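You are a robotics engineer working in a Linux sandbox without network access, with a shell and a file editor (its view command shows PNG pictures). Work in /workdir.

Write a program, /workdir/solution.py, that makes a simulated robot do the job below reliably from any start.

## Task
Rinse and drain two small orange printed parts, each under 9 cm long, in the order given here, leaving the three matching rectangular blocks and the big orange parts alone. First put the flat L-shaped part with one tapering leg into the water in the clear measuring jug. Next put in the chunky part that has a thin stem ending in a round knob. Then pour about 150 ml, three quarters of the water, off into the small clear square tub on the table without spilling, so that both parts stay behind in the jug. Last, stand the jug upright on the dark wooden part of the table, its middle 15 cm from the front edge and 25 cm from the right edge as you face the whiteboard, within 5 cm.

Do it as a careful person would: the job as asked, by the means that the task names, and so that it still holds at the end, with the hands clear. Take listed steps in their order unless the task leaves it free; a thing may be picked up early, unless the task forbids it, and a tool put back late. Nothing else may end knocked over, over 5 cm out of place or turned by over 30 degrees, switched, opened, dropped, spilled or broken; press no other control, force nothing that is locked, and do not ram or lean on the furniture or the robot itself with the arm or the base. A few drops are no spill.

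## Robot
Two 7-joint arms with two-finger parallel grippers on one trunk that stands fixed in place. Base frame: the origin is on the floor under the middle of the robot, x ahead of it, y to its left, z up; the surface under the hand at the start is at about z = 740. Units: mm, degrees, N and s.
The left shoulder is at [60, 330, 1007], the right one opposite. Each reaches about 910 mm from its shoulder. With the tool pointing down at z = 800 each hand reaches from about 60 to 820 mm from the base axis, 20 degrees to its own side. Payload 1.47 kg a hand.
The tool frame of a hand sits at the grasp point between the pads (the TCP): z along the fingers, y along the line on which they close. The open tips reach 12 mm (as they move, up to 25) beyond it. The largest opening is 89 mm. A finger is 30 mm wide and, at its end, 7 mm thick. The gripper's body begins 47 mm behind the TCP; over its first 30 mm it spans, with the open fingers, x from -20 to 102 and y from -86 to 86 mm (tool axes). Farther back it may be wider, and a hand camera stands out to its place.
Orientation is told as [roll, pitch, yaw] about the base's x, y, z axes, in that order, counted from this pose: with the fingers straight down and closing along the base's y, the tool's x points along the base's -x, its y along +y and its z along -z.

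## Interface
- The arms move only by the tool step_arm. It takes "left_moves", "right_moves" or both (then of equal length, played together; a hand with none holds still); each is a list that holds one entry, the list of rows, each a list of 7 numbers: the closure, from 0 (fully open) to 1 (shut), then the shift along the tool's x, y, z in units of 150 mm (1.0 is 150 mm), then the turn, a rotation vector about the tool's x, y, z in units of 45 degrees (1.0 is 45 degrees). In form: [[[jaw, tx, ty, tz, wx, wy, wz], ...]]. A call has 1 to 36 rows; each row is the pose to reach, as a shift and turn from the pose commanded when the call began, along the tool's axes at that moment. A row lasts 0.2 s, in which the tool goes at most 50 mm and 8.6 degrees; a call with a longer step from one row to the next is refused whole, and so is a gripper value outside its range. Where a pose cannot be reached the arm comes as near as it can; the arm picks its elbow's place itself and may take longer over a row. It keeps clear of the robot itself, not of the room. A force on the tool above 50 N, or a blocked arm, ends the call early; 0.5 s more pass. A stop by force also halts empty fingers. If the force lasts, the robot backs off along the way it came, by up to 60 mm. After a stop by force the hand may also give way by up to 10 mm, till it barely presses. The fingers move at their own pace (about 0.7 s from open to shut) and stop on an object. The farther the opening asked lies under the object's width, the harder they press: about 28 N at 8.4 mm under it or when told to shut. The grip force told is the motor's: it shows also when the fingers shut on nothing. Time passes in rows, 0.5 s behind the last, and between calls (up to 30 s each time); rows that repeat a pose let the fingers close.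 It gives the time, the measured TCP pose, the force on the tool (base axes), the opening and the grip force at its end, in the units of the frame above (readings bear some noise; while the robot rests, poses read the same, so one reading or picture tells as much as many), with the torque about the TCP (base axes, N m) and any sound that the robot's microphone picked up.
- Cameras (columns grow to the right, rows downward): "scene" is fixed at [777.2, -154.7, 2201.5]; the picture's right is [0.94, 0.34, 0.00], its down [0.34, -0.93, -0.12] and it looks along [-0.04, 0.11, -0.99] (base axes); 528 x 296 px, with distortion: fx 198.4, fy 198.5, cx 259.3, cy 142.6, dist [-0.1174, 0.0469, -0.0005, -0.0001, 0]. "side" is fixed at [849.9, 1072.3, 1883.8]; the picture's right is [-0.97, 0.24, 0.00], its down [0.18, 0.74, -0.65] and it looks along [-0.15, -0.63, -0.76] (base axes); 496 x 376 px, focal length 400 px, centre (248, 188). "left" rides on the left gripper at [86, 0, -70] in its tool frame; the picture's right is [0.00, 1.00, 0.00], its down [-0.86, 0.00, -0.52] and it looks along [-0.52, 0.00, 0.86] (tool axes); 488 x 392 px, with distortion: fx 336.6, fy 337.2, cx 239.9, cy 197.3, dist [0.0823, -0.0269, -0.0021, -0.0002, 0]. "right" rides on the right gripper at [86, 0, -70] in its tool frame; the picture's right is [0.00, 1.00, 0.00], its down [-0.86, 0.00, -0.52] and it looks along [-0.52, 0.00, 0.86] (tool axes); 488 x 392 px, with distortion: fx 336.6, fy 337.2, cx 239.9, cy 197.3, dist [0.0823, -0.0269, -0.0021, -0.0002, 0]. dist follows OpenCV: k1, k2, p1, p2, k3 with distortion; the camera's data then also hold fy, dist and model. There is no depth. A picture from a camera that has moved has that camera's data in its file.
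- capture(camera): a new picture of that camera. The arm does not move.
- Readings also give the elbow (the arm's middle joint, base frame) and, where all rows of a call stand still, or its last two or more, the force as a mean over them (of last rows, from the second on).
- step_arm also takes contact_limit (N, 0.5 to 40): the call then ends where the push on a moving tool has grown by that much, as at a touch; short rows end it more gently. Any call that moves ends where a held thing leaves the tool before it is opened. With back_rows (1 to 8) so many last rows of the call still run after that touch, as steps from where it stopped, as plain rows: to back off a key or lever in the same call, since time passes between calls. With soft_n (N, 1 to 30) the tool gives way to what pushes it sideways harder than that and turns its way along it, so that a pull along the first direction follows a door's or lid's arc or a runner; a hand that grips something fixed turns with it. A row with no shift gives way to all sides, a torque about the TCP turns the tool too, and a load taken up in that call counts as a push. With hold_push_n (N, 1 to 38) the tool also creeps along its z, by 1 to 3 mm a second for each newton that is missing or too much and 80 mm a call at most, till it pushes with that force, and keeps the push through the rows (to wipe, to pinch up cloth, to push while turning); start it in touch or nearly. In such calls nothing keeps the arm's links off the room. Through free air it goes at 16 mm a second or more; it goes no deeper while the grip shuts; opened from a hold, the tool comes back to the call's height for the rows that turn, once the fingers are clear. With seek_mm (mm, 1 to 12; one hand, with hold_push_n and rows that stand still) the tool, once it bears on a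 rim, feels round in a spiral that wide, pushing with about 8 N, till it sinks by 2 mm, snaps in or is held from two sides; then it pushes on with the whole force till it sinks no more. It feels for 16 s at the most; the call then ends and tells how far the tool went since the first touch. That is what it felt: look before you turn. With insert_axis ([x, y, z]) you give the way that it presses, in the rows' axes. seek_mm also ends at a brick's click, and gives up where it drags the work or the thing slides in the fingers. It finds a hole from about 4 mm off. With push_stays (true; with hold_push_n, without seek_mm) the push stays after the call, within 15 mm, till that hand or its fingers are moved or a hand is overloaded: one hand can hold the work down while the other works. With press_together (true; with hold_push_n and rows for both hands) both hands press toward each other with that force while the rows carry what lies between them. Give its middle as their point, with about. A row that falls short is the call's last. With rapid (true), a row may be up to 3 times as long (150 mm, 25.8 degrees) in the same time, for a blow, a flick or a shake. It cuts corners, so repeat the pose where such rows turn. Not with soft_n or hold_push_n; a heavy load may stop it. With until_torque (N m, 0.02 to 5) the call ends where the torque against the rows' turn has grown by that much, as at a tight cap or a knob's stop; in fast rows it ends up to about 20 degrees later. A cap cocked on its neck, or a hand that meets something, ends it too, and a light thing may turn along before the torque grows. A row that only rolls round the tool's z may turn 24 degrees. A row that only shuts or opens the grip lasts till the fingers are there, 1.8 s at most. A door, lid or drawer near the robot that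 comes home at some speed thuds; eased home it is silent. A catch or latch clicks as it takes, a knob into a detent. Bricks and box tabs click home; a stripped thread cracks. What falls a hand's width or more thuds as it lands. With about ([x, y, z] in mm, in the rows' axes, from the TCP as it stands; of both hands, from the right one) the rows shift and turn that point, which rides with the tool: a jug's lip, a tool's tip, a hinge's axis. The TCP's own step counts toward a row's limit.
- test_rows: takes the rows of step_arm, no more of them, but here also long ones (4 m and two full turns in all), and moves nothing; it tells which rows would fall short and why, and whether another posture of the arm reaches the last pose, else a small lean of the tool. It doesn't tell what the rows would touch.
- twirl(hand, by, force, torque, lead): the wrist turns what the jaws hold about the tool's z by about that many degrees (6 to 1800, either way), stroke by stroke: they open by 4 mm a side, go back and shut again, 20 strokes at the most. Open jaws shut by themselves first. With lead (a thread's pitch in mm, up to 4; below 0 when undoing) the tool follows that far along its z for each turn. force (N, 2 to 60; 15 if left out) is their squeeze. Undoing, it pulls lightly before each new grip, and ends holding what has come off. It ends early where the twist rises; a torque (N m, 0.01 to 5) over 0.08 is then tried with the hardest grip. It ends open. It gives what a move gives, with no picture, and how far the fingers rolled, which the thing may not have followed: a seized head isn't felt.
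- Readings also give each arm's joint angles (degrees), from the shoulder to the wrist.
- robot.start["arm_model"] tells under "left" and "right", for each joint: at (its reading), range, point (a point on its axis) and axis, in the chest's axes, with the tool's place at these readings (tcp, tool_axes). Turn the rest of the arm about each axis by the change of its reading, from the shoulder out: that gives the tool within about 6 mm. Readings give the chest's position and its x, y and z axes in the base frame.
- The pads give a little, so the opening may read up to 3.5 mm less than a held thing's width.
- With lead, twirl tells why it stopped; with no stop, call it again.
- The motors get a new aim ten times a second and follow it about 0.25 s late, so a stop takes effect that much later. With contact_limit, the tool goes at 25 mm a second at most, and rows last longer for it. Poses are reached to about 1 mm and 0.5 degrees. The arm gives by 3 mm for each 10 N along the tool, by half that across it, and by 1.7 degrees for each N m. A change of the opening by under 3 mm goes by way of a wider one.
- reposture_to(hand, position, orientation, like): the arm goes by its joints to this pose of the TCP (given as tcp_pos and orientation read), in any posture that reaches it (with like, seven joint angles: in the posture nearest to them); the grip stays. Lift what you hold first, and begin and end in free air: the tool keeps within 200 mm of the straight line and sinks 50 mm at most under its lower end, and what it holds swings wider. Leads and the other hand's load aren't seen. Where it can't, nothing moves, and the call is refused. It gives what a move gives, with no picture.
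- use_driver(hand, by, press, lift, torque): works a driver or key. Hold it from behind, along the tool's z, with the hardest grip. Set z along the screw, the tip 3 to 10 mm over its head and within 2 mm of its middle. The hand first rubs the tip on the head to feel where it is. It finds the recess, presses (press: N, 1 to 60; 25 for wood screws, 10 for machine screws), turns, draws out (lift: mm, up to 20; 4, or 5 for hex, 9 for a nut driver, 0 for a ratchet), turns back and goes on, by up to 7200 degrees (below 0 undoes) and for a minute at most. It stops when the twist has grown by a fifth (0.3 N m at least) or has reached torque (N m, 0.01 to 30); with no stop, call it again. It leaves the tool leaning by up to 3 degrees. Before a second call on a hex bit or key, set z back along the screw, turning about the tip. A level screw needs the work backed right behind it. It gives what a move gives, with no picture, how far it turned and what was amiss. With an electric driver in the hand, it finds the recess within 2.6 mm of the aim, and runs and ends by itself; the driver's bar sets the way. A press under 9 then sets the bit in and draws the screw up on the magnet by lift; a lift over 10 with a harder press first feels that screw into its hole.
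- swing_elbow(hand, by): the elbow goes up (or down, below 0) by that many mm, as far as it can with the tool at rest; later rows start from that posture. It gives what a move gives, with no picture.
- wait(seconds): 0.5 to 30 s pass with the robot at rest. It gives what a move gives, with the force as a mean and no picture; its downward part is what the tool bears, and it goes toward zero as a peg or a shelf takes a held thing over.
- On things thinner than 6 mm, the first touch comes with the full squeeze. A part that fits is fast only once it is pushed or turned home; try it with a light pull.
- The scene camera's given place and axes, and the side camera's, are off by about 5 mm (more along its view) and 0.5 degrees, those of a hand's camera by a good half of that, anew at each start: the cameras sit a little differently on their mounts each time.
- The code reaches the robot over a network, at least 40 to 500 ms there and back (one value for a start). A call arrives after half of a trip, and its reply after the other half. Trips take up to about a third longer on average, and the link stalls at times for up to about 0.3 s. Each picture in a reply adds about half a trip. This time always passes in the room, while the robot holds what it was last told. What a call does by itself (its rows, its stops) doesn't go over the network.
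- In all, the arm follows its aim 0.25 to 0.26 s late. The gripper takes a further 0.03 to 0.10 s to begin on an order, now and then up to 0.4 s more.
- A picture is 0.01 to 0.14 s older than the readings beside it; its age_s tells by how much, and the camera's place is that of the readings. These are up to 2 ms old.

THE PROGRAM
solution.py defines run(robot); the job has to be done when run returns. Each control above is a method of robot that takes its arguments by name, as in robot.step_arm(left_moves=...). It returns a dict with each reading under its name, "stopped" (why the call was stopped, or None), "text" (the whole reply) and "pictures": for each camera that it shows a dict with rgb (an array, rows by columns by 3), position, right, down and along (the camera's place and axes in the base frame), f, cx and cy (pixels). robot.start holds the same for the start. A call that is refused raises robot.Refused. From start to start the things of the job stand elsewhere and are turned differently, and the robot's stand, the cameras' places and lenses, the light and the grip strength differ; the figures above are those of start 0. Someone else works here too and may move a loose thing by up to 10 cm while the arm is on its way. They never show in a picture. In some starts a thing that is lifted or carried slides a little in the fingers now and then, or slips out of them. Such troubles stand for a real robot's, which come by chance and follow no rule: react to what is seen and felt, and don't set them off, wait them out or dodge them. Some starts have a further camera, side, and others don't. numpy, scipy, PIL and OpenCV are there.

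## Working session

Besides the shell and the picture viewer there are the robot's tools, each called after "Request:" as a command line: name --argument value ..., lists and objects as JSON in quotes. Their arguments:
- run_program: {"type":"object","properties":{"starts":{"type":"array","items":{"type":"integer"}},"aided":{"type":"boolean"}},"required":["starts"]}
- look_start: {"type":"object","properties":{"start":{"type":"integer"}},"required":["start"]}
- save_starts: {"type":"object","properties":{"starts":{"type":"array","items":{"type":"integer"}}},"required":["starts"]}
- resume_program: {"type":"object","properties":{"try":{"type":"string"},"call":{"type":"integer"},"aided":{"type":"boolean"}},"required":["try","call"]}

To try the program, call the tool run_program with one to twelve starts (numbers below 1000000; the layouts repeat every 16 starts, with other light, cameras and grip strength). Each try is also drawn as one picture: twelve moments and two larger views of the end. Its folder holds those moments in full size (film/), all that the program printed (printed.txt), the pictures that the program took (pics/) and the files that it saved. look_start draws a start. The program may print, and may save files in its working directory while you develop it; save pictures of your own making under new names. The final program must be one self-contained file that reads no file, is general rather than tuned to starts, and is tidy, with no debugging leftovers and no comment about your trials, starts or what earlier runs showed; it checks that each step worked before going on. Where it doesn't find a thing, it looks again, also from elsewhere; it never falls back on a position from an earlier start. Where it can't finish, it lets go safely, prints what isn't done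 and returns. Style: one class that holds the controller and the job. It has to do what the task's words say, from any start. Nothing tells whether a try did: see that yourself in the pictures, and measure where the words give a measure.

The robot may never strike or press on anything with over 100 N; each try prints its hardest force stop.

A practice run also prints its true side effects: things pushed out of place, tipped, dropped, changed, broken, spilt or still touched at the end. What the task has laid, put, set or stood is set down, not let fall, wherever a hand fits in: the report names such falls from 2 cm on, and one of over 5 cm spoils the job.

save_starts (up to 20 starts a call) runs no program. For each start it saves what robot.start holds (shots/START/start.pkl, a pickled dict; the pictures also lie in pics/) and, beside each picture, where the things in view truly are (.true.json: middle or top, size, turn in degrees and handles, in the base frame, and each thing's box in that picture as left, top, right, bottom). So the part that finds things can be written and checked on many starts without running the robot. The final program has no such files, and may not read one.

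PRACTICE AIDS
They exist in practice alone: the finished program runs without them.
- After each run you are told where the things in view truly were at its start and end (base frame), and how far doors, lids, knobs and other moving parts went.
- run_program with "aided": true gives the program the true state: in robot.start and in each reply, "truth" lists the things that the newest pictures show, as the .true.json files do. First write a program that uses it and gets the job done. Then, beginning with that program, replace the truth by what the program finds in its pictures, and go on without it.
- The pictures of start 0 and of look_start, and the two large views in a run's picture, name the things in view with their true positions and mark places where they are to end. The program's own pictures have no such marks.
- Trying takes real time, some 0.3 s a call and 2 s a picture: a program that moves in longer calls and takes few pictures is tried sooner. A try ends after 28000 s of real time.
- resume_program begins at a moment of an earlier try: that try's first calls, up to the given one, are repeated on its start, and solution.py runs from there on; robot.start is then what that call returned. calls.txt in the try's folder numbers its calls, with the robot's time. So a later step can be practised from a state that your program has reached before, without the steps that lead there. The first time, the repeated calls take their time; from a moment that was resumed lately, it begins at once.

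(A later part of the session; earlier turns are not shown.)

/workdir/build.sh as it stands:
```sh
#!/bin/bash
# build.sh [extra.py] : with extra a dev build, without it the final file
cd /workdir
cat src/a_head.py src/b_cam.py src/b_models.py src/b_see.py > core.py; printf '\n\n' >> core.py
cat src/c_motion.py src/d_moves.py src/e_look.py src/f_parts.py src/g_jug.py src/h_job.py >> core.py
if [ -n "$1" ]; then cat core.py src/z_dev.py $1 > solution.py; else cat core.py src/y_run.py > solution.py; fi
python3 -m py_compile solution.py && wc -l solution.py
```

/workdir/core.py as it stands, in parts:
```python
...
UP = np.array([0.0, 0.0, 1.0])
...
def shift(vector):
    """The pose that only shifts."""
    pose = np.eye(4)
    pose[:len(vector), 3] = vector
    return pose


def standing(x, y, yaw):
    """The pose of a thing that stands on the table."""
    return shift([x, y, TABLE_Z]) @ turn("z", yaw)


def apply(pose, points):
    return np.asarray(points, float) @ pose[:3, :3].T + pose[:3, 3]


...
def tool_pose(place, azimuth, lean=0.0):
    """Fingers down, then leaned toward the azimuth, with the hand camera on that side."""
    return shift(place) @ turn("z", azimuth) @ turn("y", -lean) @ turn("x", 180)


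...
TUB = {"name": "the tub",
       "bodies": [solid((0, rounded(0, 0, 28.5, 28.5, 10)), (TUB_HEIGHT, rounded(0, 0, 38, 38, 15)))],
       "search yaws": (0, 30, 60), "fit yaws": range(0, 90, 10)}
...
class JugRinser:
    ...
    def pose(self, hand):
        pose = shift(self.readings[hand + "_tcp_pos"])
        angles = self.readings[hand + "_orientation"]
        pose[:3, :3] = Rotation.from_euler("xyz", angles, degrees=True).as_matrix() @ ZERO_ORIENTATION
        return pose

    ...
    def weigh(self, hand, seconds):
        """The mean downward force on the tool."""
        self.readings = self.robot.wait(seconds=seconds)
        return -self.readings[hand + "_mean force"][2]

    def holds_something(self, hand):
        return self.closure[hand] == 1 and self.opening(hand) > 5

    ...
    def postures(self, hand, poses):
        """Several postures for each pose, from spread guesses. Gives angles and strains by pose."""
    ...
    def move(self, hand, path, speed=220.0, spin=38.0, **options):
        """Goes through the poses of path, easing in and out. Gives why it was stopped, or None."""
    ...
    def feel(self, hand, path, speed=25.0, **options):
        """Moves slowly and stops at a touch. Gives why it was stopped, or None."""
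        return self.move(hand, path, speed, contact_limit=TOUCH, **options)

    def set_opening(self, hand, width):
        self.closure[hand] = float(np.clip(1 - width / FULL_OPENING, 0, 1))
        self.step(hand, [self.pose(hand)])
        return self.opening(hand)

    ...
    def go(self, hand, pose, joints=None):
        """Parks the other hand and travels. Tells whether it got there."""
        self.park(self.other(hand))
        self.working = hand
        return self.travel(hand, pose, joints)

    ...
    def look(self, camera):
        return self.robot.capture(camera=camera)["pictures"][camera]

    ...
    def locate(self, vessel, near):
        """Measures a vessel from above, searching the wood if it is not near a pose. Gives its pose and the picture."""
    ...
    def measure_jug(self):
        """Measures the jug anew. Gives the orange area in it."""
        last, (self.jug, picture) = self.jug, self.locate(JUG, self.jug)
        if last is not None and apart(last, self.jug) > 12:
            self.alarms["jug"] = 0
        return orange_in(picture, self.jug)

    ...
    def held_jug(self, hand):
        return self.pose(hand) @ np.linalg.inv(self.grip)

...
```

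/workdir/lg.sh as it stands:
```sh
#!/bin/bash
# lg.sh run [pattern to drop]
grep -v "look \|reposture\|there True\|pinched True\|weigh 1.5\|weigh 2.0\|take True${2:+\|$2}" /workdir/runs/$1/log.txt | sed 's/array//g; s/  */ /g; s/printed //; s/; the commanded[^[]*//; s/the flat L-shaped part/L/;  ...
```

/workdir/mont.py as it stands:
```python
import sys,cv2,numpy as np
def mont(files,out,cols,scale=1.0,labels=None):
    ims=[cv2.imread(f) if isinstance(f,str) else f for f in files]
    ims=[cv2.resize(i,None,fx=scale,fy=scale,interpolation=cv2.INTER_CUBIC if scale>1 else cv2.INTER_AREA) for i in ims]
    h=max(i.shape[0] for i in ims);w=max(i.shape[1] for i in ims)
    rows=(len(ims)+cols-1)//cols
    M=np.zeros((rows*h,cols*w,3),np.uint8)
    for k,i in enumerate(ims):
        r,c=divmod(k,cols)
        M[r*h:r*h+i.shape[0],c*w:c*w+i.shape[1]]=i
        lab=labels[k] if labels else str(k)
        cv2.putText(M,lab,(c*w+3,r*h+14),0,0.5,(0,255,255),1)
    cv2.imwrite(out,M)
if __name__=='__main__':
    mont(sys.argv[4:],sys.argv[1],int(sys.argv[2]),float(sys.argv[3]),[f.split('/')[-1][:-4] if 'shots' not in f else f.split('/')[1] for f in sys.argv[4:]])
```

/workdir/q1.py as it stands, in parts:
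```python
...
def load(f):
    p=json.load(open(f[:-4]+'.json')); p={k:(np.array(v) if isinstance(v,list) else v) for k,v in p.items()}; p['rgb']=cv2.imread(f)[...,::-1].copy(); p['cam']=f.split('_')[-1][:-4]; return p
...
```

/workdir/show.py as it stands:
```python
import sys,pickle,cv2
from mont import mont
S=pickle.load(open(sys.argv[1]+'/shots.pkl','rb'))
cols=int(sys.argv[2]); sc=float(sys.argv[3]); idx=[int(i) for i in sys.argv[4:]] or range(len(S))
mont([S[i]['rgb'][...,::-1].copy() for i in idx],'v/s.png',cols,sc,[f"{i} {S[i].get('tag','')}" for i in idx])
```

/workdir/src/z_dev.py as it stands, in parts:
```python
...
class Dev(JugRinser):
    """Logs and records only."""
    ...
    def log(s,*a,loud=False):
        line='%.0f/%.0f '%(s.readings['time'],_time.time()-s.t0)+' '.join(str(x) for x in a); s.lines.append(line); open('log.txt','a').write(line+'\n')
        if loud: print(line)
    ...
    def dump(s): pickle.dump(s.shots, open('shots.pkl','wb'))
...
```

Request:
run_program --starts '[0,3,16,19]' --aided true

```text
start 0: the program ran to its end; ended at 143 s after 84 calls; force stops 0; side effects: none; picture: runs/016_start0/film.png
truly, at the start (base frame, mm): printed gripper finger middle [684.0, 448.0, 747.0], turned -92.0 degrees; measuring jug middle [482.0, -25.0, 812.0], turned -90.0 degrees; printed pivot arm middle [679.0, 2.0, 753.0], turned -21.0 degrees; empty parts tub middle [457.0, 135.0, 782.0], turned -2.0 degrees; work table top [763.0, 190.0, 740.0], turned -90.0 degrees
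truly, at the end (base frame, mm): printed gripper finger middle [684.0, 448.0, 747.0], turned -92.0 degrees; measuring jug middle [486.0, -22.0, 812.0], turned -88.0 degrees; printed pivot arm middle [679.0, 2.0, 753.0], turned -21.0 degrees; empty parts tub middle [457.0, 135.0, 782.0], turned -2.0 degrees; work table top [763.0, 190.0, 740.0], turned -90.0 degrees; signal wire middle [594.0, -16.0, 741.0]; signal wire middle [596.0, -14.0, 741.0]; bus adapter board middle [661.0, -120.0, 746.0], turned 164.0 degrees; bus adapter board middle [662.0, -170.0, 746.0], turned -29.0 degrees; voltage converter board middle [657.0, -224.0, 748.0], turned 118.0 degrees; printed mount block middle [550.0, 170.0, 748.0], turned -87.0 degrees; signal wire middle [740.0, -189.0, 742.0]; signal wire middle [740.0, -195.0, 742.0]; signal wire middle [740.0, -202.0, 742.0]; printed mount block middle [550.0, 235.0, 748.0], turned -95.0 degrees; wire connector middle [796.0, -159.0, 743.0], turned 10.0 degrees
truly, parts that move: block two brass insert slides from 0 (shut) to 4 (open) mm: 0 at the start, 0 to 0 on the way, 0 at the end; block three brass insert slides from 0 (shut) to 4 (open) mm: 0 at the start, 0 to 0 on the way, 0 at the end; block one brass insert slides from 0 (shut) to 4 (open) mm: 0 at the start, 0 to 0 on the way, 0 at the end

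start 3: the program ran to its end; ended at 136 s after 85 calls; force stops 0; side effects: none; picture: runs/016_start3/film.png
truly, at the start (base frame, mm): printed gripper finger middle [761.0, 242.0, 747.0], turned 118.0 degrees; measuring jug middle [532.0, -125.0, 812.0], turned -90.0 degrees; printed pivot arm middle [745.0, -25.0, 753.0], turned -159.0 degrees; empty parts tub middle [487.0, 163.0, 782.0], turned -13.0 degrees; work table top [813.0, 90.0, 740.0], turned -90.0 degrees
truly, at the end (base frame, mm): printed gripper finger middle [761.0, 242.0, 747.0], turned 118.0 degrees; measuring jug middle [533.0, -127.0, 812.0], turned -87.0 degrees; printed pivot arm middle [745.0, -25.0, 753.0], turned -159.0 degrees; empty parts tub middle [487.0, 163.0, 782.0], turned -13.0 degrees; work table top [813.0, 90.0, 740.0], turned -90.0 degrees; signal wire middle [644.0, -116.0, 741.0]; signal wire middle [646.0, -114.0, 741.0]; bus adapter board middle [711.0, -220.0, 746.0], turned 164.0 degrees; bus adapter board middle [712.0, -270.0, 746.0], turned -29.0 degrees; voltage converter board middle [707.0, -324.0, 748.0], turned 118.0 degrees; printed mount block middle [600.0, 70.0, 748.0], turned -87.0 degrees; signal wire middle [790.0, -289.0, 742.0]; signal wire middle [790.0, -295.0, 742.0]; signal wire middle [789.0, -302.0, 742.0]; printed mount block middle [600.0, 135.0, 748.0], turned -95.0 degrees; wire connector middle [846.0, -259.0, 743.0], turned 10.0 degrees
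truly, parts that move: block two brass insert slides from 0 (shut) to 4 (open) mm: 0 at the start, 0 to 0 on the way, 0 at the end; block one brass insert slides from 0 (shut) to 4 (open) mm: 0 at the start, 0 to 0 on the way, 0 at the end; block three brass insert slides from 0 (shut) to 4 (open) mm: 0 at the start, 0 to 0 on the way, 0 at the end

start 16: the program ran to its end; ended at 154 s after 84 calls; force stops 0; side effects: none; picture: runs/016_start16/film.png
truly, at the start (base frame, mm): printed gripper finger middle [684.0, 448.0, 747.0], turned -92.0 degrees; measuring jug middle [482.0, -25.0, 812.0], turned -90.0 degrees; printed pivot arm middle [679.0, 2.0, 753.0], turned -21.0 degrees; empty parts tub middle [457.0, 135.0, 782.0], turned -2.0 degrees; work table top [763.0, 190.0, 740.0], turned -90.0 degrees
truly, at the end (base frame, mm): printed gripper finger middle [684.0, 448.0, 747.0], turned -92.0 degrees; measuring jug middle [483.0, -23.0, 812.0], turned -89.0 degrees; printed pivot arm middle [679.0, 2.0, 753.0], turned -21.0 degrees; empty parts tub middle [457.0, 135.0, 782.0], turned -2.0 degrees; work table top [763.0, 190.0, 740.0], turned -90.0 degrees; signal wire middle [594.0, -16.0, 741.0]; signal wire middle [596.0, -14.0, 741.0]; bus adapter board middle [661.0, -120.0, 746.0], turned 164.0 degrees; bus adapter board middle [662.0, -170.0, 746.0], turned -29.0 degrees; voltage converter board middle [657.0, -224.0, 748.0], turned 118.0 degrees; printed mount block middle [550.0, 170.0, 748.0], turned -87.0 degrees; signal wire middle [740.0, -189.0, 742.0]; signal wire middle [740.0, -195.0, 742.0]; signal wire middle [740.0, -202.0, 742.0]; printed mount block middle [550.0, 235.0, 748.0], turned -95.0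 degrees; wire connector middle [796.0, -159.0, 743.0], turned 10.0 degrees
truly, parts that move: block two brass insert slides from 0 (shut) to 4 (open) mm: 0 at the start, 0 to 0 on the way, 0 at the end; block three brass insert slides from 0 (shut) to 4 (open) mm: 0 at the start, 0 to 0 on the way, 0 at the end; block one brass insert slides from 0 (shut) to 4 (open) mm: 0 at the start, 0 to 0 on the way, 0 at the end

start 19: the program ran to its end; ended at 166 s after 84 calls; force stops 0; side effects: none; picture: runs/016_start19/film.png
truly, at the start (base frame, mm): printed gripper finger middle [761.0, 242.0, 747.0], turned 118.0 degrees; measuring jug middle [532.0, -125.0, 812.0], turned -90.0 degrees; printed pivot arm middle [745.0, -25.0, 753.0], turned -159.0 degrees; empty parts tub middle [487.0, 163.0, 782.0], turned -13.0 degrees; work table top [813.0, 90.0, 740.0], turned -90.0 degrees
truly, at the end (base frame, mm): printed gripper finger middle [761.0, 242.0, 747.0], turned 118.0 degrees; measuring jug middle [534.0, -121.0, 812.0], turned -89.0 degrees; printed pivot arm middle [745.0, -25.0, 753.0], turned -159.0 degrees; empty parts tub middle [487.0, 163.0, 782.0], turned -13.0 degrees; work table top [813.0, 90.0, 740.0], turned -90.0 degrees; signal wire middle [644.0, -116.0, 741.0]; signal wire middle [646.0, -114.0, 741.0]; bus adapter board middle [711.0, -220.0, 746.0], turned 164.0 degrees; bus adapter board middle [712.0, -270.0, 746.0], turned -29.0 degrees; voltage converter board middle [707.0, -324.0, 748.0], turned 118.0 degrees; printed mount block middle [600.0, 70.0, 748.0], turned -87.0 degrees; signal wire middle [790.0, -289.0, 742.0]; signal wire middle [790.0, -295.0, 742.0]; signal wire middle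 [789.0, -302.0, 742.0]; printed mount block middle [600.0, 135.0, 748.0], turned -95.0 degrees; wire connector middle [846.0, -259.0, 743.0], turned 10.0 degrees
truly, parts that move: block three brass insert slides from 0 (shut) to 4 (open) mm: 0 at the start, 0 to 0 on the way, 0 at the end; block two brass insert slides from 0 (shut) to 4 (open) mm: 0 at the start, 0 to 0 on the way, 0 at the end; block one brass insert slides from 0 (shut) to 4 (open) mm: 0 at the start, 0 to 0 on the way, 0 at the end
```

```bash
cd /workdir; for s in 0 3 16 19; do echo == $s; ./lg.sh 016_start$s "before\|left (\|locate\|STOP.*changed by" | awk '{ $1=""; print}' | sed 's/\[[^]]*\] \[[^]]*\] \[\([^]]*\)\]/\1/' | cut -c1-80 | tr '\n' '|'; echo; done; python3 show.py runs/016_start0 4 1.0 $(python3 -c "
import pickle
S=pickle.load(open('runs/016_start0/shots.pkl','rb'))
print(*[i for i,s in enumerate(S) if s['tag'] in('before','at','shut','120')][:8])")
```

```text
== 0
 at 0.01, 0.05, 0.04 23.7 rel [-15. 0. 72.] (-90.0, 0)| shut 0.26, -0.04, 0.0 10.5 rel [-12. 1. 72.] (-90.0, 0)| 15 -0.32, 0.05, -0.02 10.5 rel [-13. 1. 70.] (-91.0, 2)| 120 -0.27, 0.02, -0.01 10.5 rel [-13. 1. 70.] (-90.0, 2)| (0, -120, 150) -0.32, 0.03, 0.0 10.5 rel [-13. 1. 70.] (-90.0, 2)| (20, 60, 200) -0.3, 0.03, 0.01 10.5 rel [-13. 1. 70.] (-90.0, 2)| (0, 0, 120) -0.28, 0.03, -0.02 10.5 rel [-14. 1. 70.] (-91.0, 2)| down -0.33, 0.0, -0.01 10.2 rel [-13. -0. 72.] (-92.0, 2)| left -0.02, 0.0, 0.0 24.2 rel [-15. -54. 70.] (-91.0, 0)| at -0.02, 0.0, -0.01 24.2 rel [-15. -0. 73.] (-91.0, 0)| shut 0.35, 0.03, -0.04 10.4 rel [-12. -0. 73.] (-91.0, 0)| 15 -0.28, 0.0, 0.0 10.4 rel [-13. 0. 71.] (-91.0, 2)| 120 -0.34, 0.04, -0.01 9.7 rel [-13. -0. 71.] (-92.0, 2)| (0, -120, 150) -0.35, -0.01, 0.0 9.7 rel [-12. -1. 71.]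 (-92.0, 2)| (20, 60, 200) -0.34, 0.04, -0.01 9.8 rel [-13. -1. 72.] (-93.0, 6)| (0, 0, 120) -0.34, 0.01, -0.02 10.2 rel [-13. -4. 71.] (-93.0, 8)| down -0.23, -0.01, 0.0 10.2 rel [-14. -6. 72.] (-93.0, 10)| TRUTH measuring jug [492.0, -22.0, 820.0] -93.0 -> [485.0, -21.0, 812.0] -88.0 | left 0.03, -0.01, 0.0 23.8 rel [-12. -53. 64.] (-88.0, 0)| at 0.01, -0.01, -0.02 23.8 rel [-13. 1. 73.] (-88.0, 0)| shut 0.32, 0.01, 0.02 9.9 rel [-13. 1. 73.] (-88.0, 0)| 15 -0.32, 0.0, -0.03 9.9 rel [-13. 1. 72.] (-88.0, 3)| 120 -0.35, 0.03, -0.03 9.9 rel [-14. 1. 72.] (-88.0, 2)| (0, -120, 150) -0.33, 0.04, 0.02 9.9 rel [-12. 1. 71.] (-88.0, 2)| (20, 60, 200) -0.3, 0.03, -0.01 9.9 rel [-13. 1. 71.] (-88.0, 2)| (0, 0, 120) -0.32, 0.01, -0.02 9.9 rel [-13. 1. 72.] (-88.0, 2)| down -0.18, 0.02, 0.01 9.9 rel [-13. 2. 72.] (-88.0, 1)| left 0.02, -0.02, 0.0 23.6 rel [-14. -55. 69.] (-88.0, 0)|
== 3
 at -0.01, -0.04, -0.01 24.5 rel [-13. 1. 72.] (-90.0, 0)| shut 0.22, -0.02, -0.06 10.3 rel [-12. -0. 72.] (-90.0, 0)| 15 -0.3, -0.01, 0.01 10.3 rel [-13. 0. 70.] (-90.0, 2)| 120 -0.3, 0.02, -0.03 9.9 rel [-14. -1. 71.] (-92.0, 3)| (0, -120, 150) -0.33, 0.07, 0.0 9.9 rel [-13. -3. 72.] (-93.0, 3)| (20, 60, 200) -0.31, 0.02, 0.0 9.9 rel [-13. -2. 72.] (-93.0, 3)| (0, 0, 120) -0.32, 0.02, -0.01 9.9 rel [-13. -2. 71.] (-92.0, 3)| down -0.18, -0.01, 0.02 9.9 rel [-13. -3. 72.] (-92.0, 2)| left 0.0, 0.04, -0.02 24.4 rel [-14. -57. 70.] (-91.0, 0)| at 0.0, 0.02, -0.03 24.4 rel [-14. -0. 71.] (-91.0, 0)| shut 0.09, -0.01, 0.01 10.3 rel [-12. -0. 72.] (-91.0, 0)| 15 -0.32, 0.02, 0.01 10.3 rel [-13. -1. 70.] (-90.0, 2)| 120 -0.3, 0.03, 0.0 10.3 rel [-13. -1. 69.] (-90.0, 2)| (0, -120, 150) -0.33, -0.02, 0.0 10.3 rel [-13. -1. 70.] (-90.0, 2)| (20, 60, 200) -0.35, 0.01, 0.01 10.0 rel [-14. -2. 71.] (-92.0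, 2)| (0, 0, 120) -0.3, 0.04, 0.01 10.0 rel [-13. -1. 71.] (-92.0, 2)| down -0.09, -0.1, -0.02 10.0 rel [-14. -1. 71.] (-91.0, 2)| left -0.01, -0.03, 0.0 24.4 rel [-15. -56. 70.] (-91.0, 0)| at 0.06, 0.01, -0.02 24.4 rel [-15. -2. 73.] (-91.0, 0)| shut 0.13, 0.04, -0.01 10.4 rel [-12. -2. 71.] (-91.0, 0)| 15 -0.32, 0.04, 0.02 10.4 rel [-14. -2. 70.] (-92.0, 2)| 120 -0.33, 0.0, 0.01 10.6 rel [-13. -3. 68.] (-93.0, 3)| (0, -120, 150) -0.3, 0.07, -0.02 10.6 rel [-15. -3. 69.] (-93.0, 3)| WIDTH 10.6 9.4| (20, 60, 200) -0.3, 0.06, 0.01 9.4 rel [-13. -4. 72.] (-93.0, 7)| (0, 0, 120) -0.35, 0.05, -0.04 9.9 rel [-13. -4. 72.] (-93.0, 8)| down -0.13, -0.04, 0.06 9.8 rel [-13. -3. 72.] (-93.0, 7)| left -0.03, -0.01, 0.02 24.5 rel [-14. -56. 65.] (-87.0, 0)|
== 16
 at 0.0, -0.01, -0.01 23.6 rel [-16. -0. 72.] (-90.0, 0)| shut 0.19, 0.05, -0.03 10.3 rel [-12. -1. 72.] (-90.0, 0)| 15 -0.32, 0.02, -0.01 10.3 rel [-13. -1. 70.] (-90.0, 2)| 120 -0.3, 0.06, 0.0 10.3 rel [-13. -1. 70.] (-90.0, 2)| (0, -120, 150) -0.31, -0.03, -0.02 10.3 rel [-14. -1. 70.] (-90.0, 2)| (20, 60, 200) -0.31, 0.03, 0.04 10.3 rel [-13. -1. 70.] (-90.0, 2)| (0, 0, 120) -0.32, 0.02, -0.02 10.3 rel [-13. -1. 71.] (-90.0, 2)| down -0.1, 0.05, -0.01 10.3 rel [-13. -2. 71.] (-90.0, 0)| left 0.0, -0.04, -0.01 23.6 rel [-12. -58. 72.] (-90.0, 0)| at 0.01, 0.0, 0.0 23.6 rel [-12. -2. 72.] (-90.0, 0)| shut 0.27, 0.02, -0.04 10.4 rel [-12. -2. 72.] (-90.0, 0)| 15 -0.34, 0.02, 0.02 10.4 rel [-13. -2. 71.] (-90.0, 2)| 120 -0.29, 0.02, -0.03 10.4 rel [-13. -2. 70.] (-91.0, 2)| (0, -120, 150) -0.32, 0.04, 0.0 10.4 rel [-12. -2. 71.] (-90.0, 2)| (20, 60, 200) -0.3, 0.0, 0.01 10.4 rel [-14. -2. 71.] (-90.0, 2)| (0, 0, 120) -0.33, 0.0, -0.01 10.4 rel [-13. -2. 70.] (-91.0, 2)| down -0.02, 0.05, 0.02 10.4 rel [-14. -2. 71.] (-90.0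, 1)| left 0.03, -0.01, 0.0 23.8 rel [-13. -57. 71.] (-90.0, 0)| at 0.0, -0.01, 0.02 23.8 rel [-14. -1. 71.] (-90.0, 0)| shut 0.18, 0.02, 0.01 10.4 rel [-13. -1. 72.] (-90.0, 0)| 15 -0.33, -0.01, 0.01 10.4 rel [-14. -1. 70.] (-91.0, 2)| 120 -0.29, 0.01, 0.04 10.4 rel [-13. -1. 70.] (-91.0, 2)| (0, -120, 150) -0.3, 0.03, -0.01 10.4 rel [-13. -1. 70.] (-91.0, 2)| (20, 60, 200) -0.28, 0.04, 0.02 10.4 rel [-13. -1. 70.] (-91.0, 2)| (0, 0, 120) -0.3, 0.04, -0.03 10.4 rel [-13. -1. 70.] (-91.0, 2)| WIDTH 10.4 9.4| down -0.23, -0.07, 0.0 9.4 rel [-13. -2. 72.] (-92.0, 3)| left -0.01, -0.02, -0.03 24.3 rel [-15. -58. 70.] (-89.0, 0)|
== 19
 at 0.01, -0.03, 0.08 23.7 rel [-18. -1. 72.] (-90.0, 0)| shut 0.13, -0.03, 0.03 10.5 rel [-12. -1. 71.] (-90.0, 0)| 15 -0.31, 0.1, 0.0 10.9 rel [-13. -1. 69.] (-90.0, 2)| 120 -0.3, 0.04, -0.02 10.9 rel [-14. -1. 69.] (-90.0, 2)| (0, -120, 150) -0.31, 0.04, -0.03 10.9 rel [-13. -1. 69.] (-90.0, 2)| (20, 60, 200) -0.32, 0.04, 0.02 10.9 rel [-13. -1. 70.] (-90.0, 2)| (0, 0, 120) -0.32, 0.05, 0.01 10.9 rel [-13. -1. 69.] (-90.0, 2)| down -0.05, 0.02, -0.06 10.0 rel [-13. -1. 71.] (-90.0, 0)| left 0.03, -0.01, 0.02 23.9 rel [-12. -55. 71.] (-90.0, 0)| at 0.01, 0.01, -0.01 23.9 rel [-14. -1. 73.] (-90.0, 0)| shut 0.24, 0.0, 0.02 10.8 rel [-12. -1. 73.] (-90.0, 0)| 15 -0.31, 0.03, 0.0 10.8 rel [-13. -1. 70.] (-90.0, 3)| 120 -0.32, 0.04, -0.05 10.8 rel [-13. -1. 70.] (-90.0, 2)| (0, -120, 150) -0.33, 0.01, 0.0 10.8 rel [-13. -1. 70.] (-90.0, 2)| (20, 60, 200) -0.35, 0.04, 0.0 10.8 rel [-14. -1. 70.] (-90.0, 2)| (0, 0, 120) -0.32, 0.02, 0.0 10.8 rel [-14. -1. 70.] (-90.0, 2)| down -0.04, 0.0, -0.01 10.8 rel [-12. -1. 72.] (-89.0, 0)| left -0.01, -0.01, 0.0 24.0 rel [-13. -55. 72.] (-89.0, 0)| at 0.02, -0.06, -0.05 23.5 rel [-13. -1. 72.] (-89.0, 0)| shut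 0.19, 0.02, -0.02 10.4 rel [-12. -1. 72.] (-89.0, 0)| 15 -0.31, 0.01, 0.03 10.4 rel [-13. -2. 71.] (-90.0, 2)| 120 -0.33, 0.05, -0.01 10.4 rel [-13. -2. 70.] (-90.0, 2)| (0, -120, 150) -0.33, 0.03, -0.03 10.4 rel [-14. -1. 71.] (-90.0, 2)| (20, 60, 200) -0.32, 0.06, -0.02 10.4 rel [-14. -1. 70.] (-89.0, 2)| (0, 0, 120) -0.31, 0.1, -0.02 10.4 rel [-13. -2. 70.] (-90.0, 2)| down -0.05, -0.02, -0.01 10.4 rel [-13. -2. 71.] (-90.0, 1)| left 0.0, 0.01, 0.02 23.4 rel [-13. -56. 71.] (-89.0, 0)|
```

View /workdir/v/s.png

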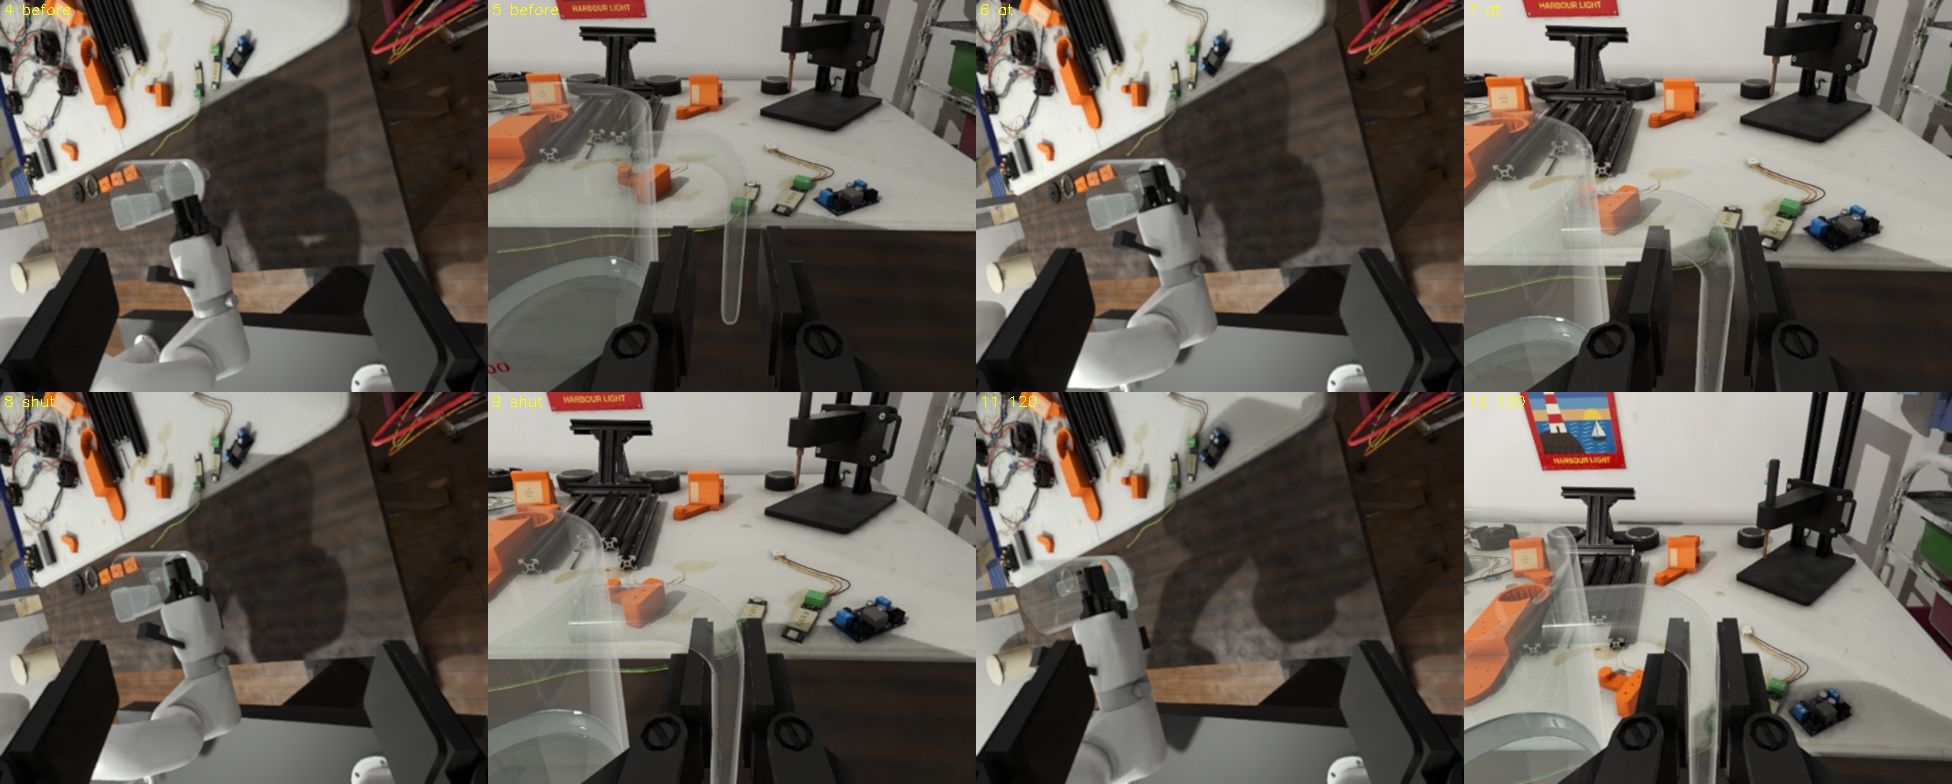

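```bash
cd /workdir && cat > ex11.py <<'E'
def run(robot):
    c=Dev(robot); hand='left'; res=[]
    try:
        c.measure_jug(); c.tub=c.locate(TUB,None)[0]; c.jug_in_the_way=False
        home=c.jug.copy()
        grip,op,back=(tool_pose((-93,8,103),-90,90),24,55) if SIDE else (tool_pose((-73,0,130),180,-15),72,70)
        c.grip=grip
        def tell(tag):
            p=c.look('right',tag); t=[t for t in p['truth'] if t['name']=='measuring jug']; r=c.readings
            rel=t and apply(np.linalg.inv(c.held_jug(hand)),t[0]['centre'])
            c.log(tag,c.pose(hand)[:3,3],r['left_gripper_width'],'rel',rel,t and (t[0].get('yaw'),t[0].get('tilt')))
            return t and t[0]
        for k in range(6):
            g=c.jug@grip; before=g@shift([0,0,-back])
            j,st=(a[0] for a in c.postures(hand,[before]))
            if k==0 and not c.go(hand,before,j[st.argmin()]): print('no way'); break
            if k: c.move(hand,[before],speed=60.0)
            c.set_opening(hand,op)
            if c.feel(hand,[g]): res.append('blocked'); break
            c.set_opening(hand,0)
            c.move(hand,[shift(15*UP)@g],speed=20.0); c.weigh(hand,1.5)
            h=home@grip
            for d in ((0,0,120),(0,-120,150),(20,60,200),(0,0,120)):
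                c.move(hand,[shift(d)@h],speed=100.0); t=tell(str(d))
                if not c.holds_something(hand): break
            if c.holds_something(hand):
                res.append('t%d'%t['tilt'])
                c.move(hand,[shift(45*UP)@h],speed=80.0); c.feel(hand,[shift(-8*UP)@h],speed=12.0)
            else: res.append('LOST')
            c.set_opening(hand,op); c.move(hand,[c.pose(hand)@shift([0,0,-back])],speed=40.0); t=tell('left')
            if not t or t['tilt']>5: res.append('over'); break
            c.jug=standing(*t['centre'][:2],t['yaw']+180)@shift([13,0,0])
    except Exception as e: c.log(_tb.format_exc()); print('CRASH',repr(e))
    print(res); c.dump()
E
(echo "SIDE=True"; cat ex11.py) > ex11a.py; (echo "SIDE=False"; cat ex11.py) > ex11b.py; ./build.sh ex11b.py
```

```text
1228 solution.py
```

Request:
run_program --starts '[0,3,7,9,11,15]' --aided true

```text
start 0: the program ran to its end; ended at 253 s after 124 calls; force stops 0; side effects: none; picture: runs/017_start0/film.png
truly, at the start (base frame, mm): printed gripper finger middle [684.0, 448.0, 747.0], turned -92.0 degrees; measuring jug middle [482.0, -25.0, 812.0], turned -90.0 degrees; printed pivot arm middle [679.0, 2.0, 753.0], turned -21.0 degrees; empty parts tub middle [457.0, 135.0, 782.0], turned -2.0 degrees; work table top [763.0, 190.0, 740.0], turned -90.0 degrees
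truly, at the end (base frame, mm): printed gripper finger middle [684.0, 448.0, 747.0], turned -92.0 degrees; measuring jug middle [487.0, -22.0, 812.0], turned -90.0 degrees; printed pivot arm middle [679.0, 2.0, 753.0], turned -21.0 degrees; empty parts tub middle [457.0, 135.0, 782.0], turned -2.0 degrees; work table top [763.0, 190.0, 740.0], turned -90.0 degrees; signal wire middle [594.0, -16.0, 741.0]; signal wire middle [596.0, -14.0, 741.0]; bus adapter board middle [661.0, -120.0, 746.0], turned 164.0 degrees; bus adapter board middle [662.0, -170.0, 746.0], turned -29.0 degrees; voltage converter board middle [657.0, -224.0, 748.0], turned 118.0 degrees; signal wire middle [740.0, -189.0, 742.0]; block three brass insert middle [550.0, 170.0, 757.0], slid to 0.0 (shut 0.0, open 4.0); signal wire middle [740.0, -195.0, 742.0]; signal wire middle [740.0, -202.0, 742.0]; printed mount block middle [550.0, 170.0, 748.0], turned -87.0 degrees; wire connector middle [796.0, -159.0, 743.0], turned 10.0 degrees
truly, parts that move: block two brass insert slides from 0 (shut) to 4 (open) mm: 0 at the start, 0 to 0 on the way, 0 at the end; block three brass insert slides from 0 (shut) to 4 (open) mm: 0 at the start, 0 to 0 on the way, 0 at the end; block one brass insert slides from 0 (shut) to 4 (open) mm: 0 at the start, 0 to 0 on the way, 0 at the end
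54/60 SHORT left [ 487. -203. 1020.] [ 486. -129. 1001.] [ 51.  57.   2.  24. -12. 111. -41.]
89/97 SHORT left [ 487. -203. 1020.] [ 485. -130. 1001.] [ 51.  58.   0.  22. -10. 112. -41.]
124/133 SHORT left [ 487. -203. 1020.] [ 486. -130. 1003.] [ 52.  58.  -2.  21.  -8. 112. -41.]
160/172 SHORT left [ 487. -203. 1020.] [ 486. -128. 1001.] [ 52.  57.  -4.  24.  -7. 110. -42.]
196/212 SHORT left [ 487. -203. 1020.] [ 487. -129. 1002.] [ 52.  56.  -5.  25.  -6. 110. -42.]
232/250 SHORT left [ 487. -203. 1020.] [ 487. -128. 1003.] [ 52.  57.  -4.  23.  -7. 111. -42.]
['t5', 't0', 't0', 't0', 't1', 't0']

start 3: the program ran to its end; ended at 42 s after 12 calls; force stops 0; side effects: none; picture: runs/017_start3/film.png
truly, at the start (base frame, mm): printed gripper finger middle [761.0, 242.0, 747.0], turned 118.0 degrees; measuring jug middle [532.0, -125.0, 812.0], turned -90.0 degrees; printed pivot arm middle [745.0, -25.0, 753.0], turned -159.0 degrees; empty parts tub middle [487.0, 163.0, 782.0], turned -13.0 degrees; work table top [813.0, 90.0, 740.0], turned -90.0 degrees
truly, at the end (base frame, mm): printed gripper finger middle [761.0, 242.0, 747.0], turned 118.0 degrees; measuring jug middle [532.0, -125.0, 812.0], turned -90.0 degrees; printed pivot arm middle [745.0, -25.0, 753.0], turned -159.0 degrees; empty parts tub middle [487.0, 163.0, 782.0], turned -13.0 degrees; work table top [813.0, 90.0, 740.0], turned -90.0 degrees; signal wire middle [644.0, -116.0, 741.0]; signal wire middle [646.0, -114.0, 741.0]; block three brass insert middle [600.0, 70.0, 757.0], slid to 0.0 (shut 0.0, open 4.0); bus adapter board middle [711.0, -220.0, 746.0], turned 164.0 degrees; printed mount block middle [600.0, 70.0, 748.0], turned -87.0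 degrees; bus adapter board middle [712.0, -270.0, 746.0], turned -29.0 degrees; voltage converter board middle [707.0, -324.0, 748.0], turned 118.0 degrees; block two brass insert middle [600.0, 135.0, 757.0], slid to 0.0 (shut 0.0, open 4.0); printed mount block middle [600.0, 135.0, 748.0], turned -95.0 degrees; block one brass insert middle [600.0, 200.0, 757.0], slid to 0.0 (shut 0.0, open 4.0); printed mount block middle [600.0, 200.0, 748.0], turned -86.0 degrees
truly, parts that move: block two brass insert slides from 0 (shut) to 4 (open) mm: 0 at the start, 0 to 0 on the way, 0 at the end; block one brass insert slides from 0 (shut) to 4 (open) mm: 0 at the start, 0 to 0 on the way, 0 at the end; block three brass insert slides from 0 (shut) to 4 (open) mm: 0 at the start, 0 to 0 on the way, 0 at the end
42/56 SHORT left [ 534. -204.  938.] [ 483. -142.  978.] [ 52.  58.   2.  26. -11. 108. -38.]
no way
[]

start 7: the program ran to its end; ended at 267 s after 124 calls; force stops 0; side effects: none; picture: runs/017_start7/film.png
truly, at the start (base frame, mm): printed gripper finger middle [744.0, 389.0, 747.0], turned 132.0 degrees; measuring jug middle [483.0, -25.0, 812.0], turned -90.0 degrees; printed pivot arm middle [695.0, 46.0, 753.0], turned -23.0 degrees; empty parts tub middle [453.0, 117.0, 782.0], turned -75.0 degrees; work table top [762.0, 190.0, 740.0], turned -90.0 degrees
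truly, at the end (base frame, mm): printed gripper finger middle [744.0, 389.0, 747.0], turned 132.0 degrees; measuring jug middle [480.0, -26.0, 812.0], turned -88.0 degrees; printed pivot arm middle [695.0, 46.0, 753.0], turned -23.0 degrees; empty parts tub middle [453.0, 117.0, 782.0], turned -75.0 degrees; work table top [762.0, 190.0, 740.0], turned -90.0 degrees; signal wire middle [594.0, -16.0, 741.0]; signal wire middle [596.0, -14.0, 741.0]; bus adapter board middle [661.0, -120.0, 746.0], turned 164.0 degrees; bus adapter board middle [662.0, -170.0, 746.0], turned -29.0 degrees; voltage converter board middle [657.0, -224.0, 748.0], turned 118.0 degrees; block three brass insert middle [550.0, 170.0, 757.0], slid to 0.0 (shut 0.0, open 4.0); signal wire middle [740.0, -189.0, 742.0]; signal wire middle [740.0, -195.0, 742.0]; printed mount block middle [550.0, 170.0, 748.0], turned -87.0 degrees; signal wire middle [740.0, -202.0, 742.0]; wire connector middle [796.0, -159.0, 743.0], turned 10.0 degrees
truly, parts that move: block three brass insert slides from 0 (shut) to 4 (open) mm: 0 at the start, 0 to 0 on the way, 0 at the end; block two brass insert slides from 0 (shut) to 4 (open) mm: 0 at the start, 0 to 0 on the way, 0 at the end; block one brass insert slides from 0 (shut) to 4 (open) mm: 0 at the start, 0 to 0 on the way, 0 at the end
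56/73 SHORT left [ 481. -206. 1020.] [ 481. -133.  999.] [ 51.  58.   4.  21. -13. 112. -39.]
93/113 SHORT left [ 481. -206. 1020.] [ 480. -133. 1001.] [ 51.  59.   6.  21. -15. 112. -39.]
132/153 SHORT left [ 481. -206. 1020.] [ 480. -133. 1001.] [ 51.  58.   3.  22. -12. 112. -39.]
170/194 SHORT left [ 481. -206. 1020.] [ 479. -134. 1000.] [ 52.  59.   1.  20. -10. 113. -40.]
209/236 SHORT left [ 481. -206. 1020.] [ 481. -132. 1001.] [ 52.  58.  -2.  21.  -8. 112. -40.]
248/277 SHORT left [ 481. -206. 1020.] [ 480. -133. 1002.] [ 52.  57.  -3.  24.  -8. 111. -40.]
['t4', 't2', 't0', 't1', 't2', 't0']

start 9: the program ran to its end; ended at 242 s after 124 calls; force stops 0; side effects: none; picture: runs/017_start9/film.png
truly, at the start (base frame, mm): printed gripper finger middle [715.0, 346.0, 747.0], turned -152.0 degrees; measuring jug middle [482.0, -75.0, 812.0], turned -90.0 degrees; printed pivot arm middle [690.0, -33.0, 753.0], turned -141.0 degrees; empty parts tub middle [448.0, 229.0, 782.0], turned -80.0 degrees; work table top [763.0, 140.0, 740.0], turned -90.0 degrees; block two brass insert middle [550.0, 185.0, 757.0], slid to 0.0 (shut 0.0, open 4.0); block three brass insert middle [550.0, 120.0, 757.0], slid to 0.0 (shut 0.0, open 4.0); printed mount block middle [550.0, 185.0, 748.0], turned -95.0 degrees; printed mount block middle [550.0, 250.0, 748.0], turned -86.0 degrees; printed mount block middle [550.0, 120.0, 748.0], turned -87.0 degrees; new ring bearing middle [562.0, 340.0, 743.0], turned -90.0 degrees
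truly, at the end (base frame, mm): printed gripper finger middle [715.0, 346.0, 747.0], turned -152.0 degrees; measuring jug middle [482.0, -72.0, 812.0], turned -90.0 degrees; printed pivot arm middle [690.0, -33.0, 753.0], turned -141.0 degrees; empty parts tub middle [448.0, 229.0, 782.0], turned -80.0 degrees; work table top [763.0, 140.0, 740.0], turned -90.0 degrees; signal wire middle [594.0, -66.0, 741.0]; signal wire middle [596.0, -64.0, 741.0]; bus adapter board middle [661.0, -170.0, 746.0], turned 164.0 degrees; bus adapter board middle [662.0, -220.0, 746.0], turned -29.0 degrees; voltage converter board middle [657.0, -274.0, 748.0], turned 118.0 degrees; block three brass insert middle [550.0, 120.0, 757.0], slid to 0.0 (shut 0.0, open 4.0); signal wire middle [740.0, -239.0, 742.0]; signal wire middle [740.0, -245.0, 742.0]; printed mount block middle [550.0, 120.0, 748.0], turned -87.0 degrees; signal wire middle [739.0, -252.0, 742.0]; block two brass insert middle [550.0, 185.0, 757.0], slid to 0.0 (shut 0.0, open 4.0)
truly, parts that move: block two brass insert slides from 0 (shut) to 4 (open) mm: 0 at the start, 0 to 0 on the way, 0 at the end; block three brass insert slides from 0 (shut) to 4 (open) mm: 0 at the start, 0 to 0 on the way, 0 at the end; block one brass insert slides from 0 (shut) to 4 (open) mm: 0 at the start, 0 to 0 on the way, 0 at the end
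54/73 SHORT left [ 482. -255. 1020.] [ 481. -138.  991.] [ 54.  59. -11.  22.  -1. 110. -42.]
88/109 SHORT left [ 482. -255. 1020.] [ 481. -138.  991.] [ 54.  59. -10.  21.  -2. 111. -42.]
122/144 SHORT left [ 482. -255. 1020.] [ 481. -140.  991.] [ 54.  58. -11.  23.  -0. 110. -42.]
157/180 SHORT left [ 482. -255. 1020.] [ 481. -139.  990.] [ 54.  58.  -9.  23.  -2. 110. -41.]
159/184 SHORT left [ 502.  -75. 1070.] [ 499.  -82. 1060.] [ 50.  52. -11.  24.  -3. 115. -48.]
191/217 SHORT left [ 482. -255. 1020.] [ 482. -139.  991.] [ 54.  58.  -9.  24.  -2. 110. -42.]
225/254 SHORT left [ 482. -255. 1020.] [ 482. -138.  992.] [ 54.  60. -10.  20.  -1. 111. -42.]
['t0', 't0', 't0', 't1', 't0', 't0']

start 11: the program ran to its end; ended at 238 s after 124 calls; force stops 0; side effects: none; picture: runs/017_start11/film.png
truly, at the start (base frame, mm): printed gripper finger middle [626.0, 292.0, 747.0], turned 179.0 degrees; measuring jug middle [483.0, -25.0, 812.0], turned -90.0 degrees; printed pivot arm middle [813.0, -64.0, 753.0], turned -29.0 degrees; empty parts tub middle [444.0, 191.0, 782.0], turned -16.0 degrees; work table top [762.0, 190.0, 740.0], turned -90.0 degrees
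truly, at the end (base frame, mm): printed gripper finger middle [626.0, 292.0, 747.0], turned 179.0 degrees; measuring jug middle [484.0, -22.0, 812.0], turned -90.0 degrees; printed pivot arm middle [813.0, -64.0, 753.0], turned -29.0 degrees; empty parts tub middle [444.0, 191.0, 782.0], turned -16.0 degrees; work table top [762.0, 190.0, 740.0], turned -90.0 degrees; signal wire middle [594.0, -16.0, 741.0]; signal wire middle [596.0, -14.0, 741.0]; bus adapter board middle [661.0, -120.0, 746.0], turned 164.0 degrees; bus adapter board middle [662.0, -170.0, 746.0], turned -29.0 degrees; voltage converter board middle [657.0, -224.0, 748.0], turned 118.0 degrees; block three brass insert middle [550.0, 170.0, 757.0], slid to 0.0 (shut 0.0, open 4.0); signal wire middle [740.0, -189.0, 742.0]; signal wire middle [740.0, -195.0, 742.0]; printed mount block middle [550.0, 170.0, 748.0], turned -87.0 degrees; signal wire middle [740.0, -202.0, 742.0]; wire connector middle [796.0, -159.0, 743.0], turned 10.0 degrees
truly, parts that move: block three brass insert slides from 0 (shut) to 4 (open) mm: 0 at the start, 0 to 0 on the way, 0 at the end; block two brass insert slides from 0 (shut) to 4 (open) mm: 0 at the start, 0 to 0 on the way, 0 at the end; block one brass insert slides from 0 (shut) to 4 (open) mm: 0 at the start, 0 to 0 on the way, 0 at the end
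51/60 SHORT left [ 484. -204. 1020.] [ 482. -132. 1001.] [ 51.  58.   4.  21. -13. 112. -40.]
85/98 SHORT left [ 484. -204. 1020.] [ 484. -132. 1002.] [ 51.  58.   1.  22. -11. 111. -40.]
119/133 SHORT left [ 484. -204. 1020.] [ 485. -129. 1002.] [ 52.  57.  -1.  23.  -9. 111. -41.]
153/169 SHORT left [ 484. -204. 1020.] [ 484. -130. 1001.] [ 51.  58.  -0.  22. -10. 112. -41.]
186/207 SHORT left [ 484. -204. 1020.] [ 483. -131. 1001.] [ 52.  58.  -2.  21.  -8. 112. -41.]
220/244 SHORT left [ 484. -204. 1020.] [ 484. -131. 1001.] [ 52.  58.  -5.  22.  -6. 112. -42.]
['t0', 't0', 't0', 't0', 't0', 't0']

start 15: the program ran to its end; ended at 36 s after 11 calls; force stops 0; side effects: none; picture: runs/017_start15/film.png
truly, at the start (base frame, mm): printed gripper finger middle [747.0, 271.0, 747.0], turned 29.0 degrees; measuring jug middle [533.0, -75.0, 812.0], turned -90.0 degrees; printed pivot arm middle [826.0, -111.0, 753.0], turned 98.0 degrees; empty parts tub middle [464.0, 86.0, 782.0], turned 137.0 degrees; work table top [812.0, 140.0, 740.0], turned -90.0 degrees
truly, at the end (base frame, mm): printed gripper finger middle [747.0, 271.0, 747.0], turned 29.0 degrees; measuring jug middle [533.0, -75.0, 812.0], turned -90.0 degrees; printed pivot arm middle [826.0, -111.0, 753.0], turned 98.0 degrees; empty parts tub middle [464.0, 86.0, 782.0], turned 137.0 degrees; work table top [812.0, 140.0, 740.0], turned -90.0 degrees; signal wire middle [644.0, -66.0, 741.0]; signal wire middle [646.0, -64.0, 741.0]; bus adapter board middle [711.0, -170.0, 746.0], turned 164.0 degrees; bus adapter board middle [712.0, -220.0, 746.0], turned -29.0 degrees; voltage converter board middle [707.0, -274.0, 748.0], turned 118.0 degrees; block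 three brass insert middle [600.0, 120.0, 757.0], slid to 0.0 (shut 0.0, open 4.0); printed mount block middle [600.0, 120.0, 748.0], turned -87.0 degrees; block two brass insert middle [600.0, 185.0, 757.0], slid to 0.0 (shut 0.0, open 4.0); printed mount block middle [600.0, 185.0, 748.0], turned -95.0 degrees; hex key middle [833.0, 44.0, 742.0], turned -90.0 degrees; block one brass insert middle [600.0, 250.0, 757.0], slid to 0.0 (shut 0.0, open 4.0)
truly, parts that move: block three brass insert slides from 0 (shut) to 4 (open) mm: 0 at the start, 0 to 0 on the way, 0 at the end; block two brass insert slides from 0 (shut) to 4 (open) mm: 0 at the start, 0 to 0 on the way, 0 at the end; block one brass insert slides from 0 (shut) to 4 (open) mm: 0 at the start, 0 to 0 on the way, 0 at the end
36/55 SHORT left [ 530. -151.  938.] [ 510. -129.  959.] [ 50.  62.  -4.  22.  -6. 107. -43.]
no way
[]
```

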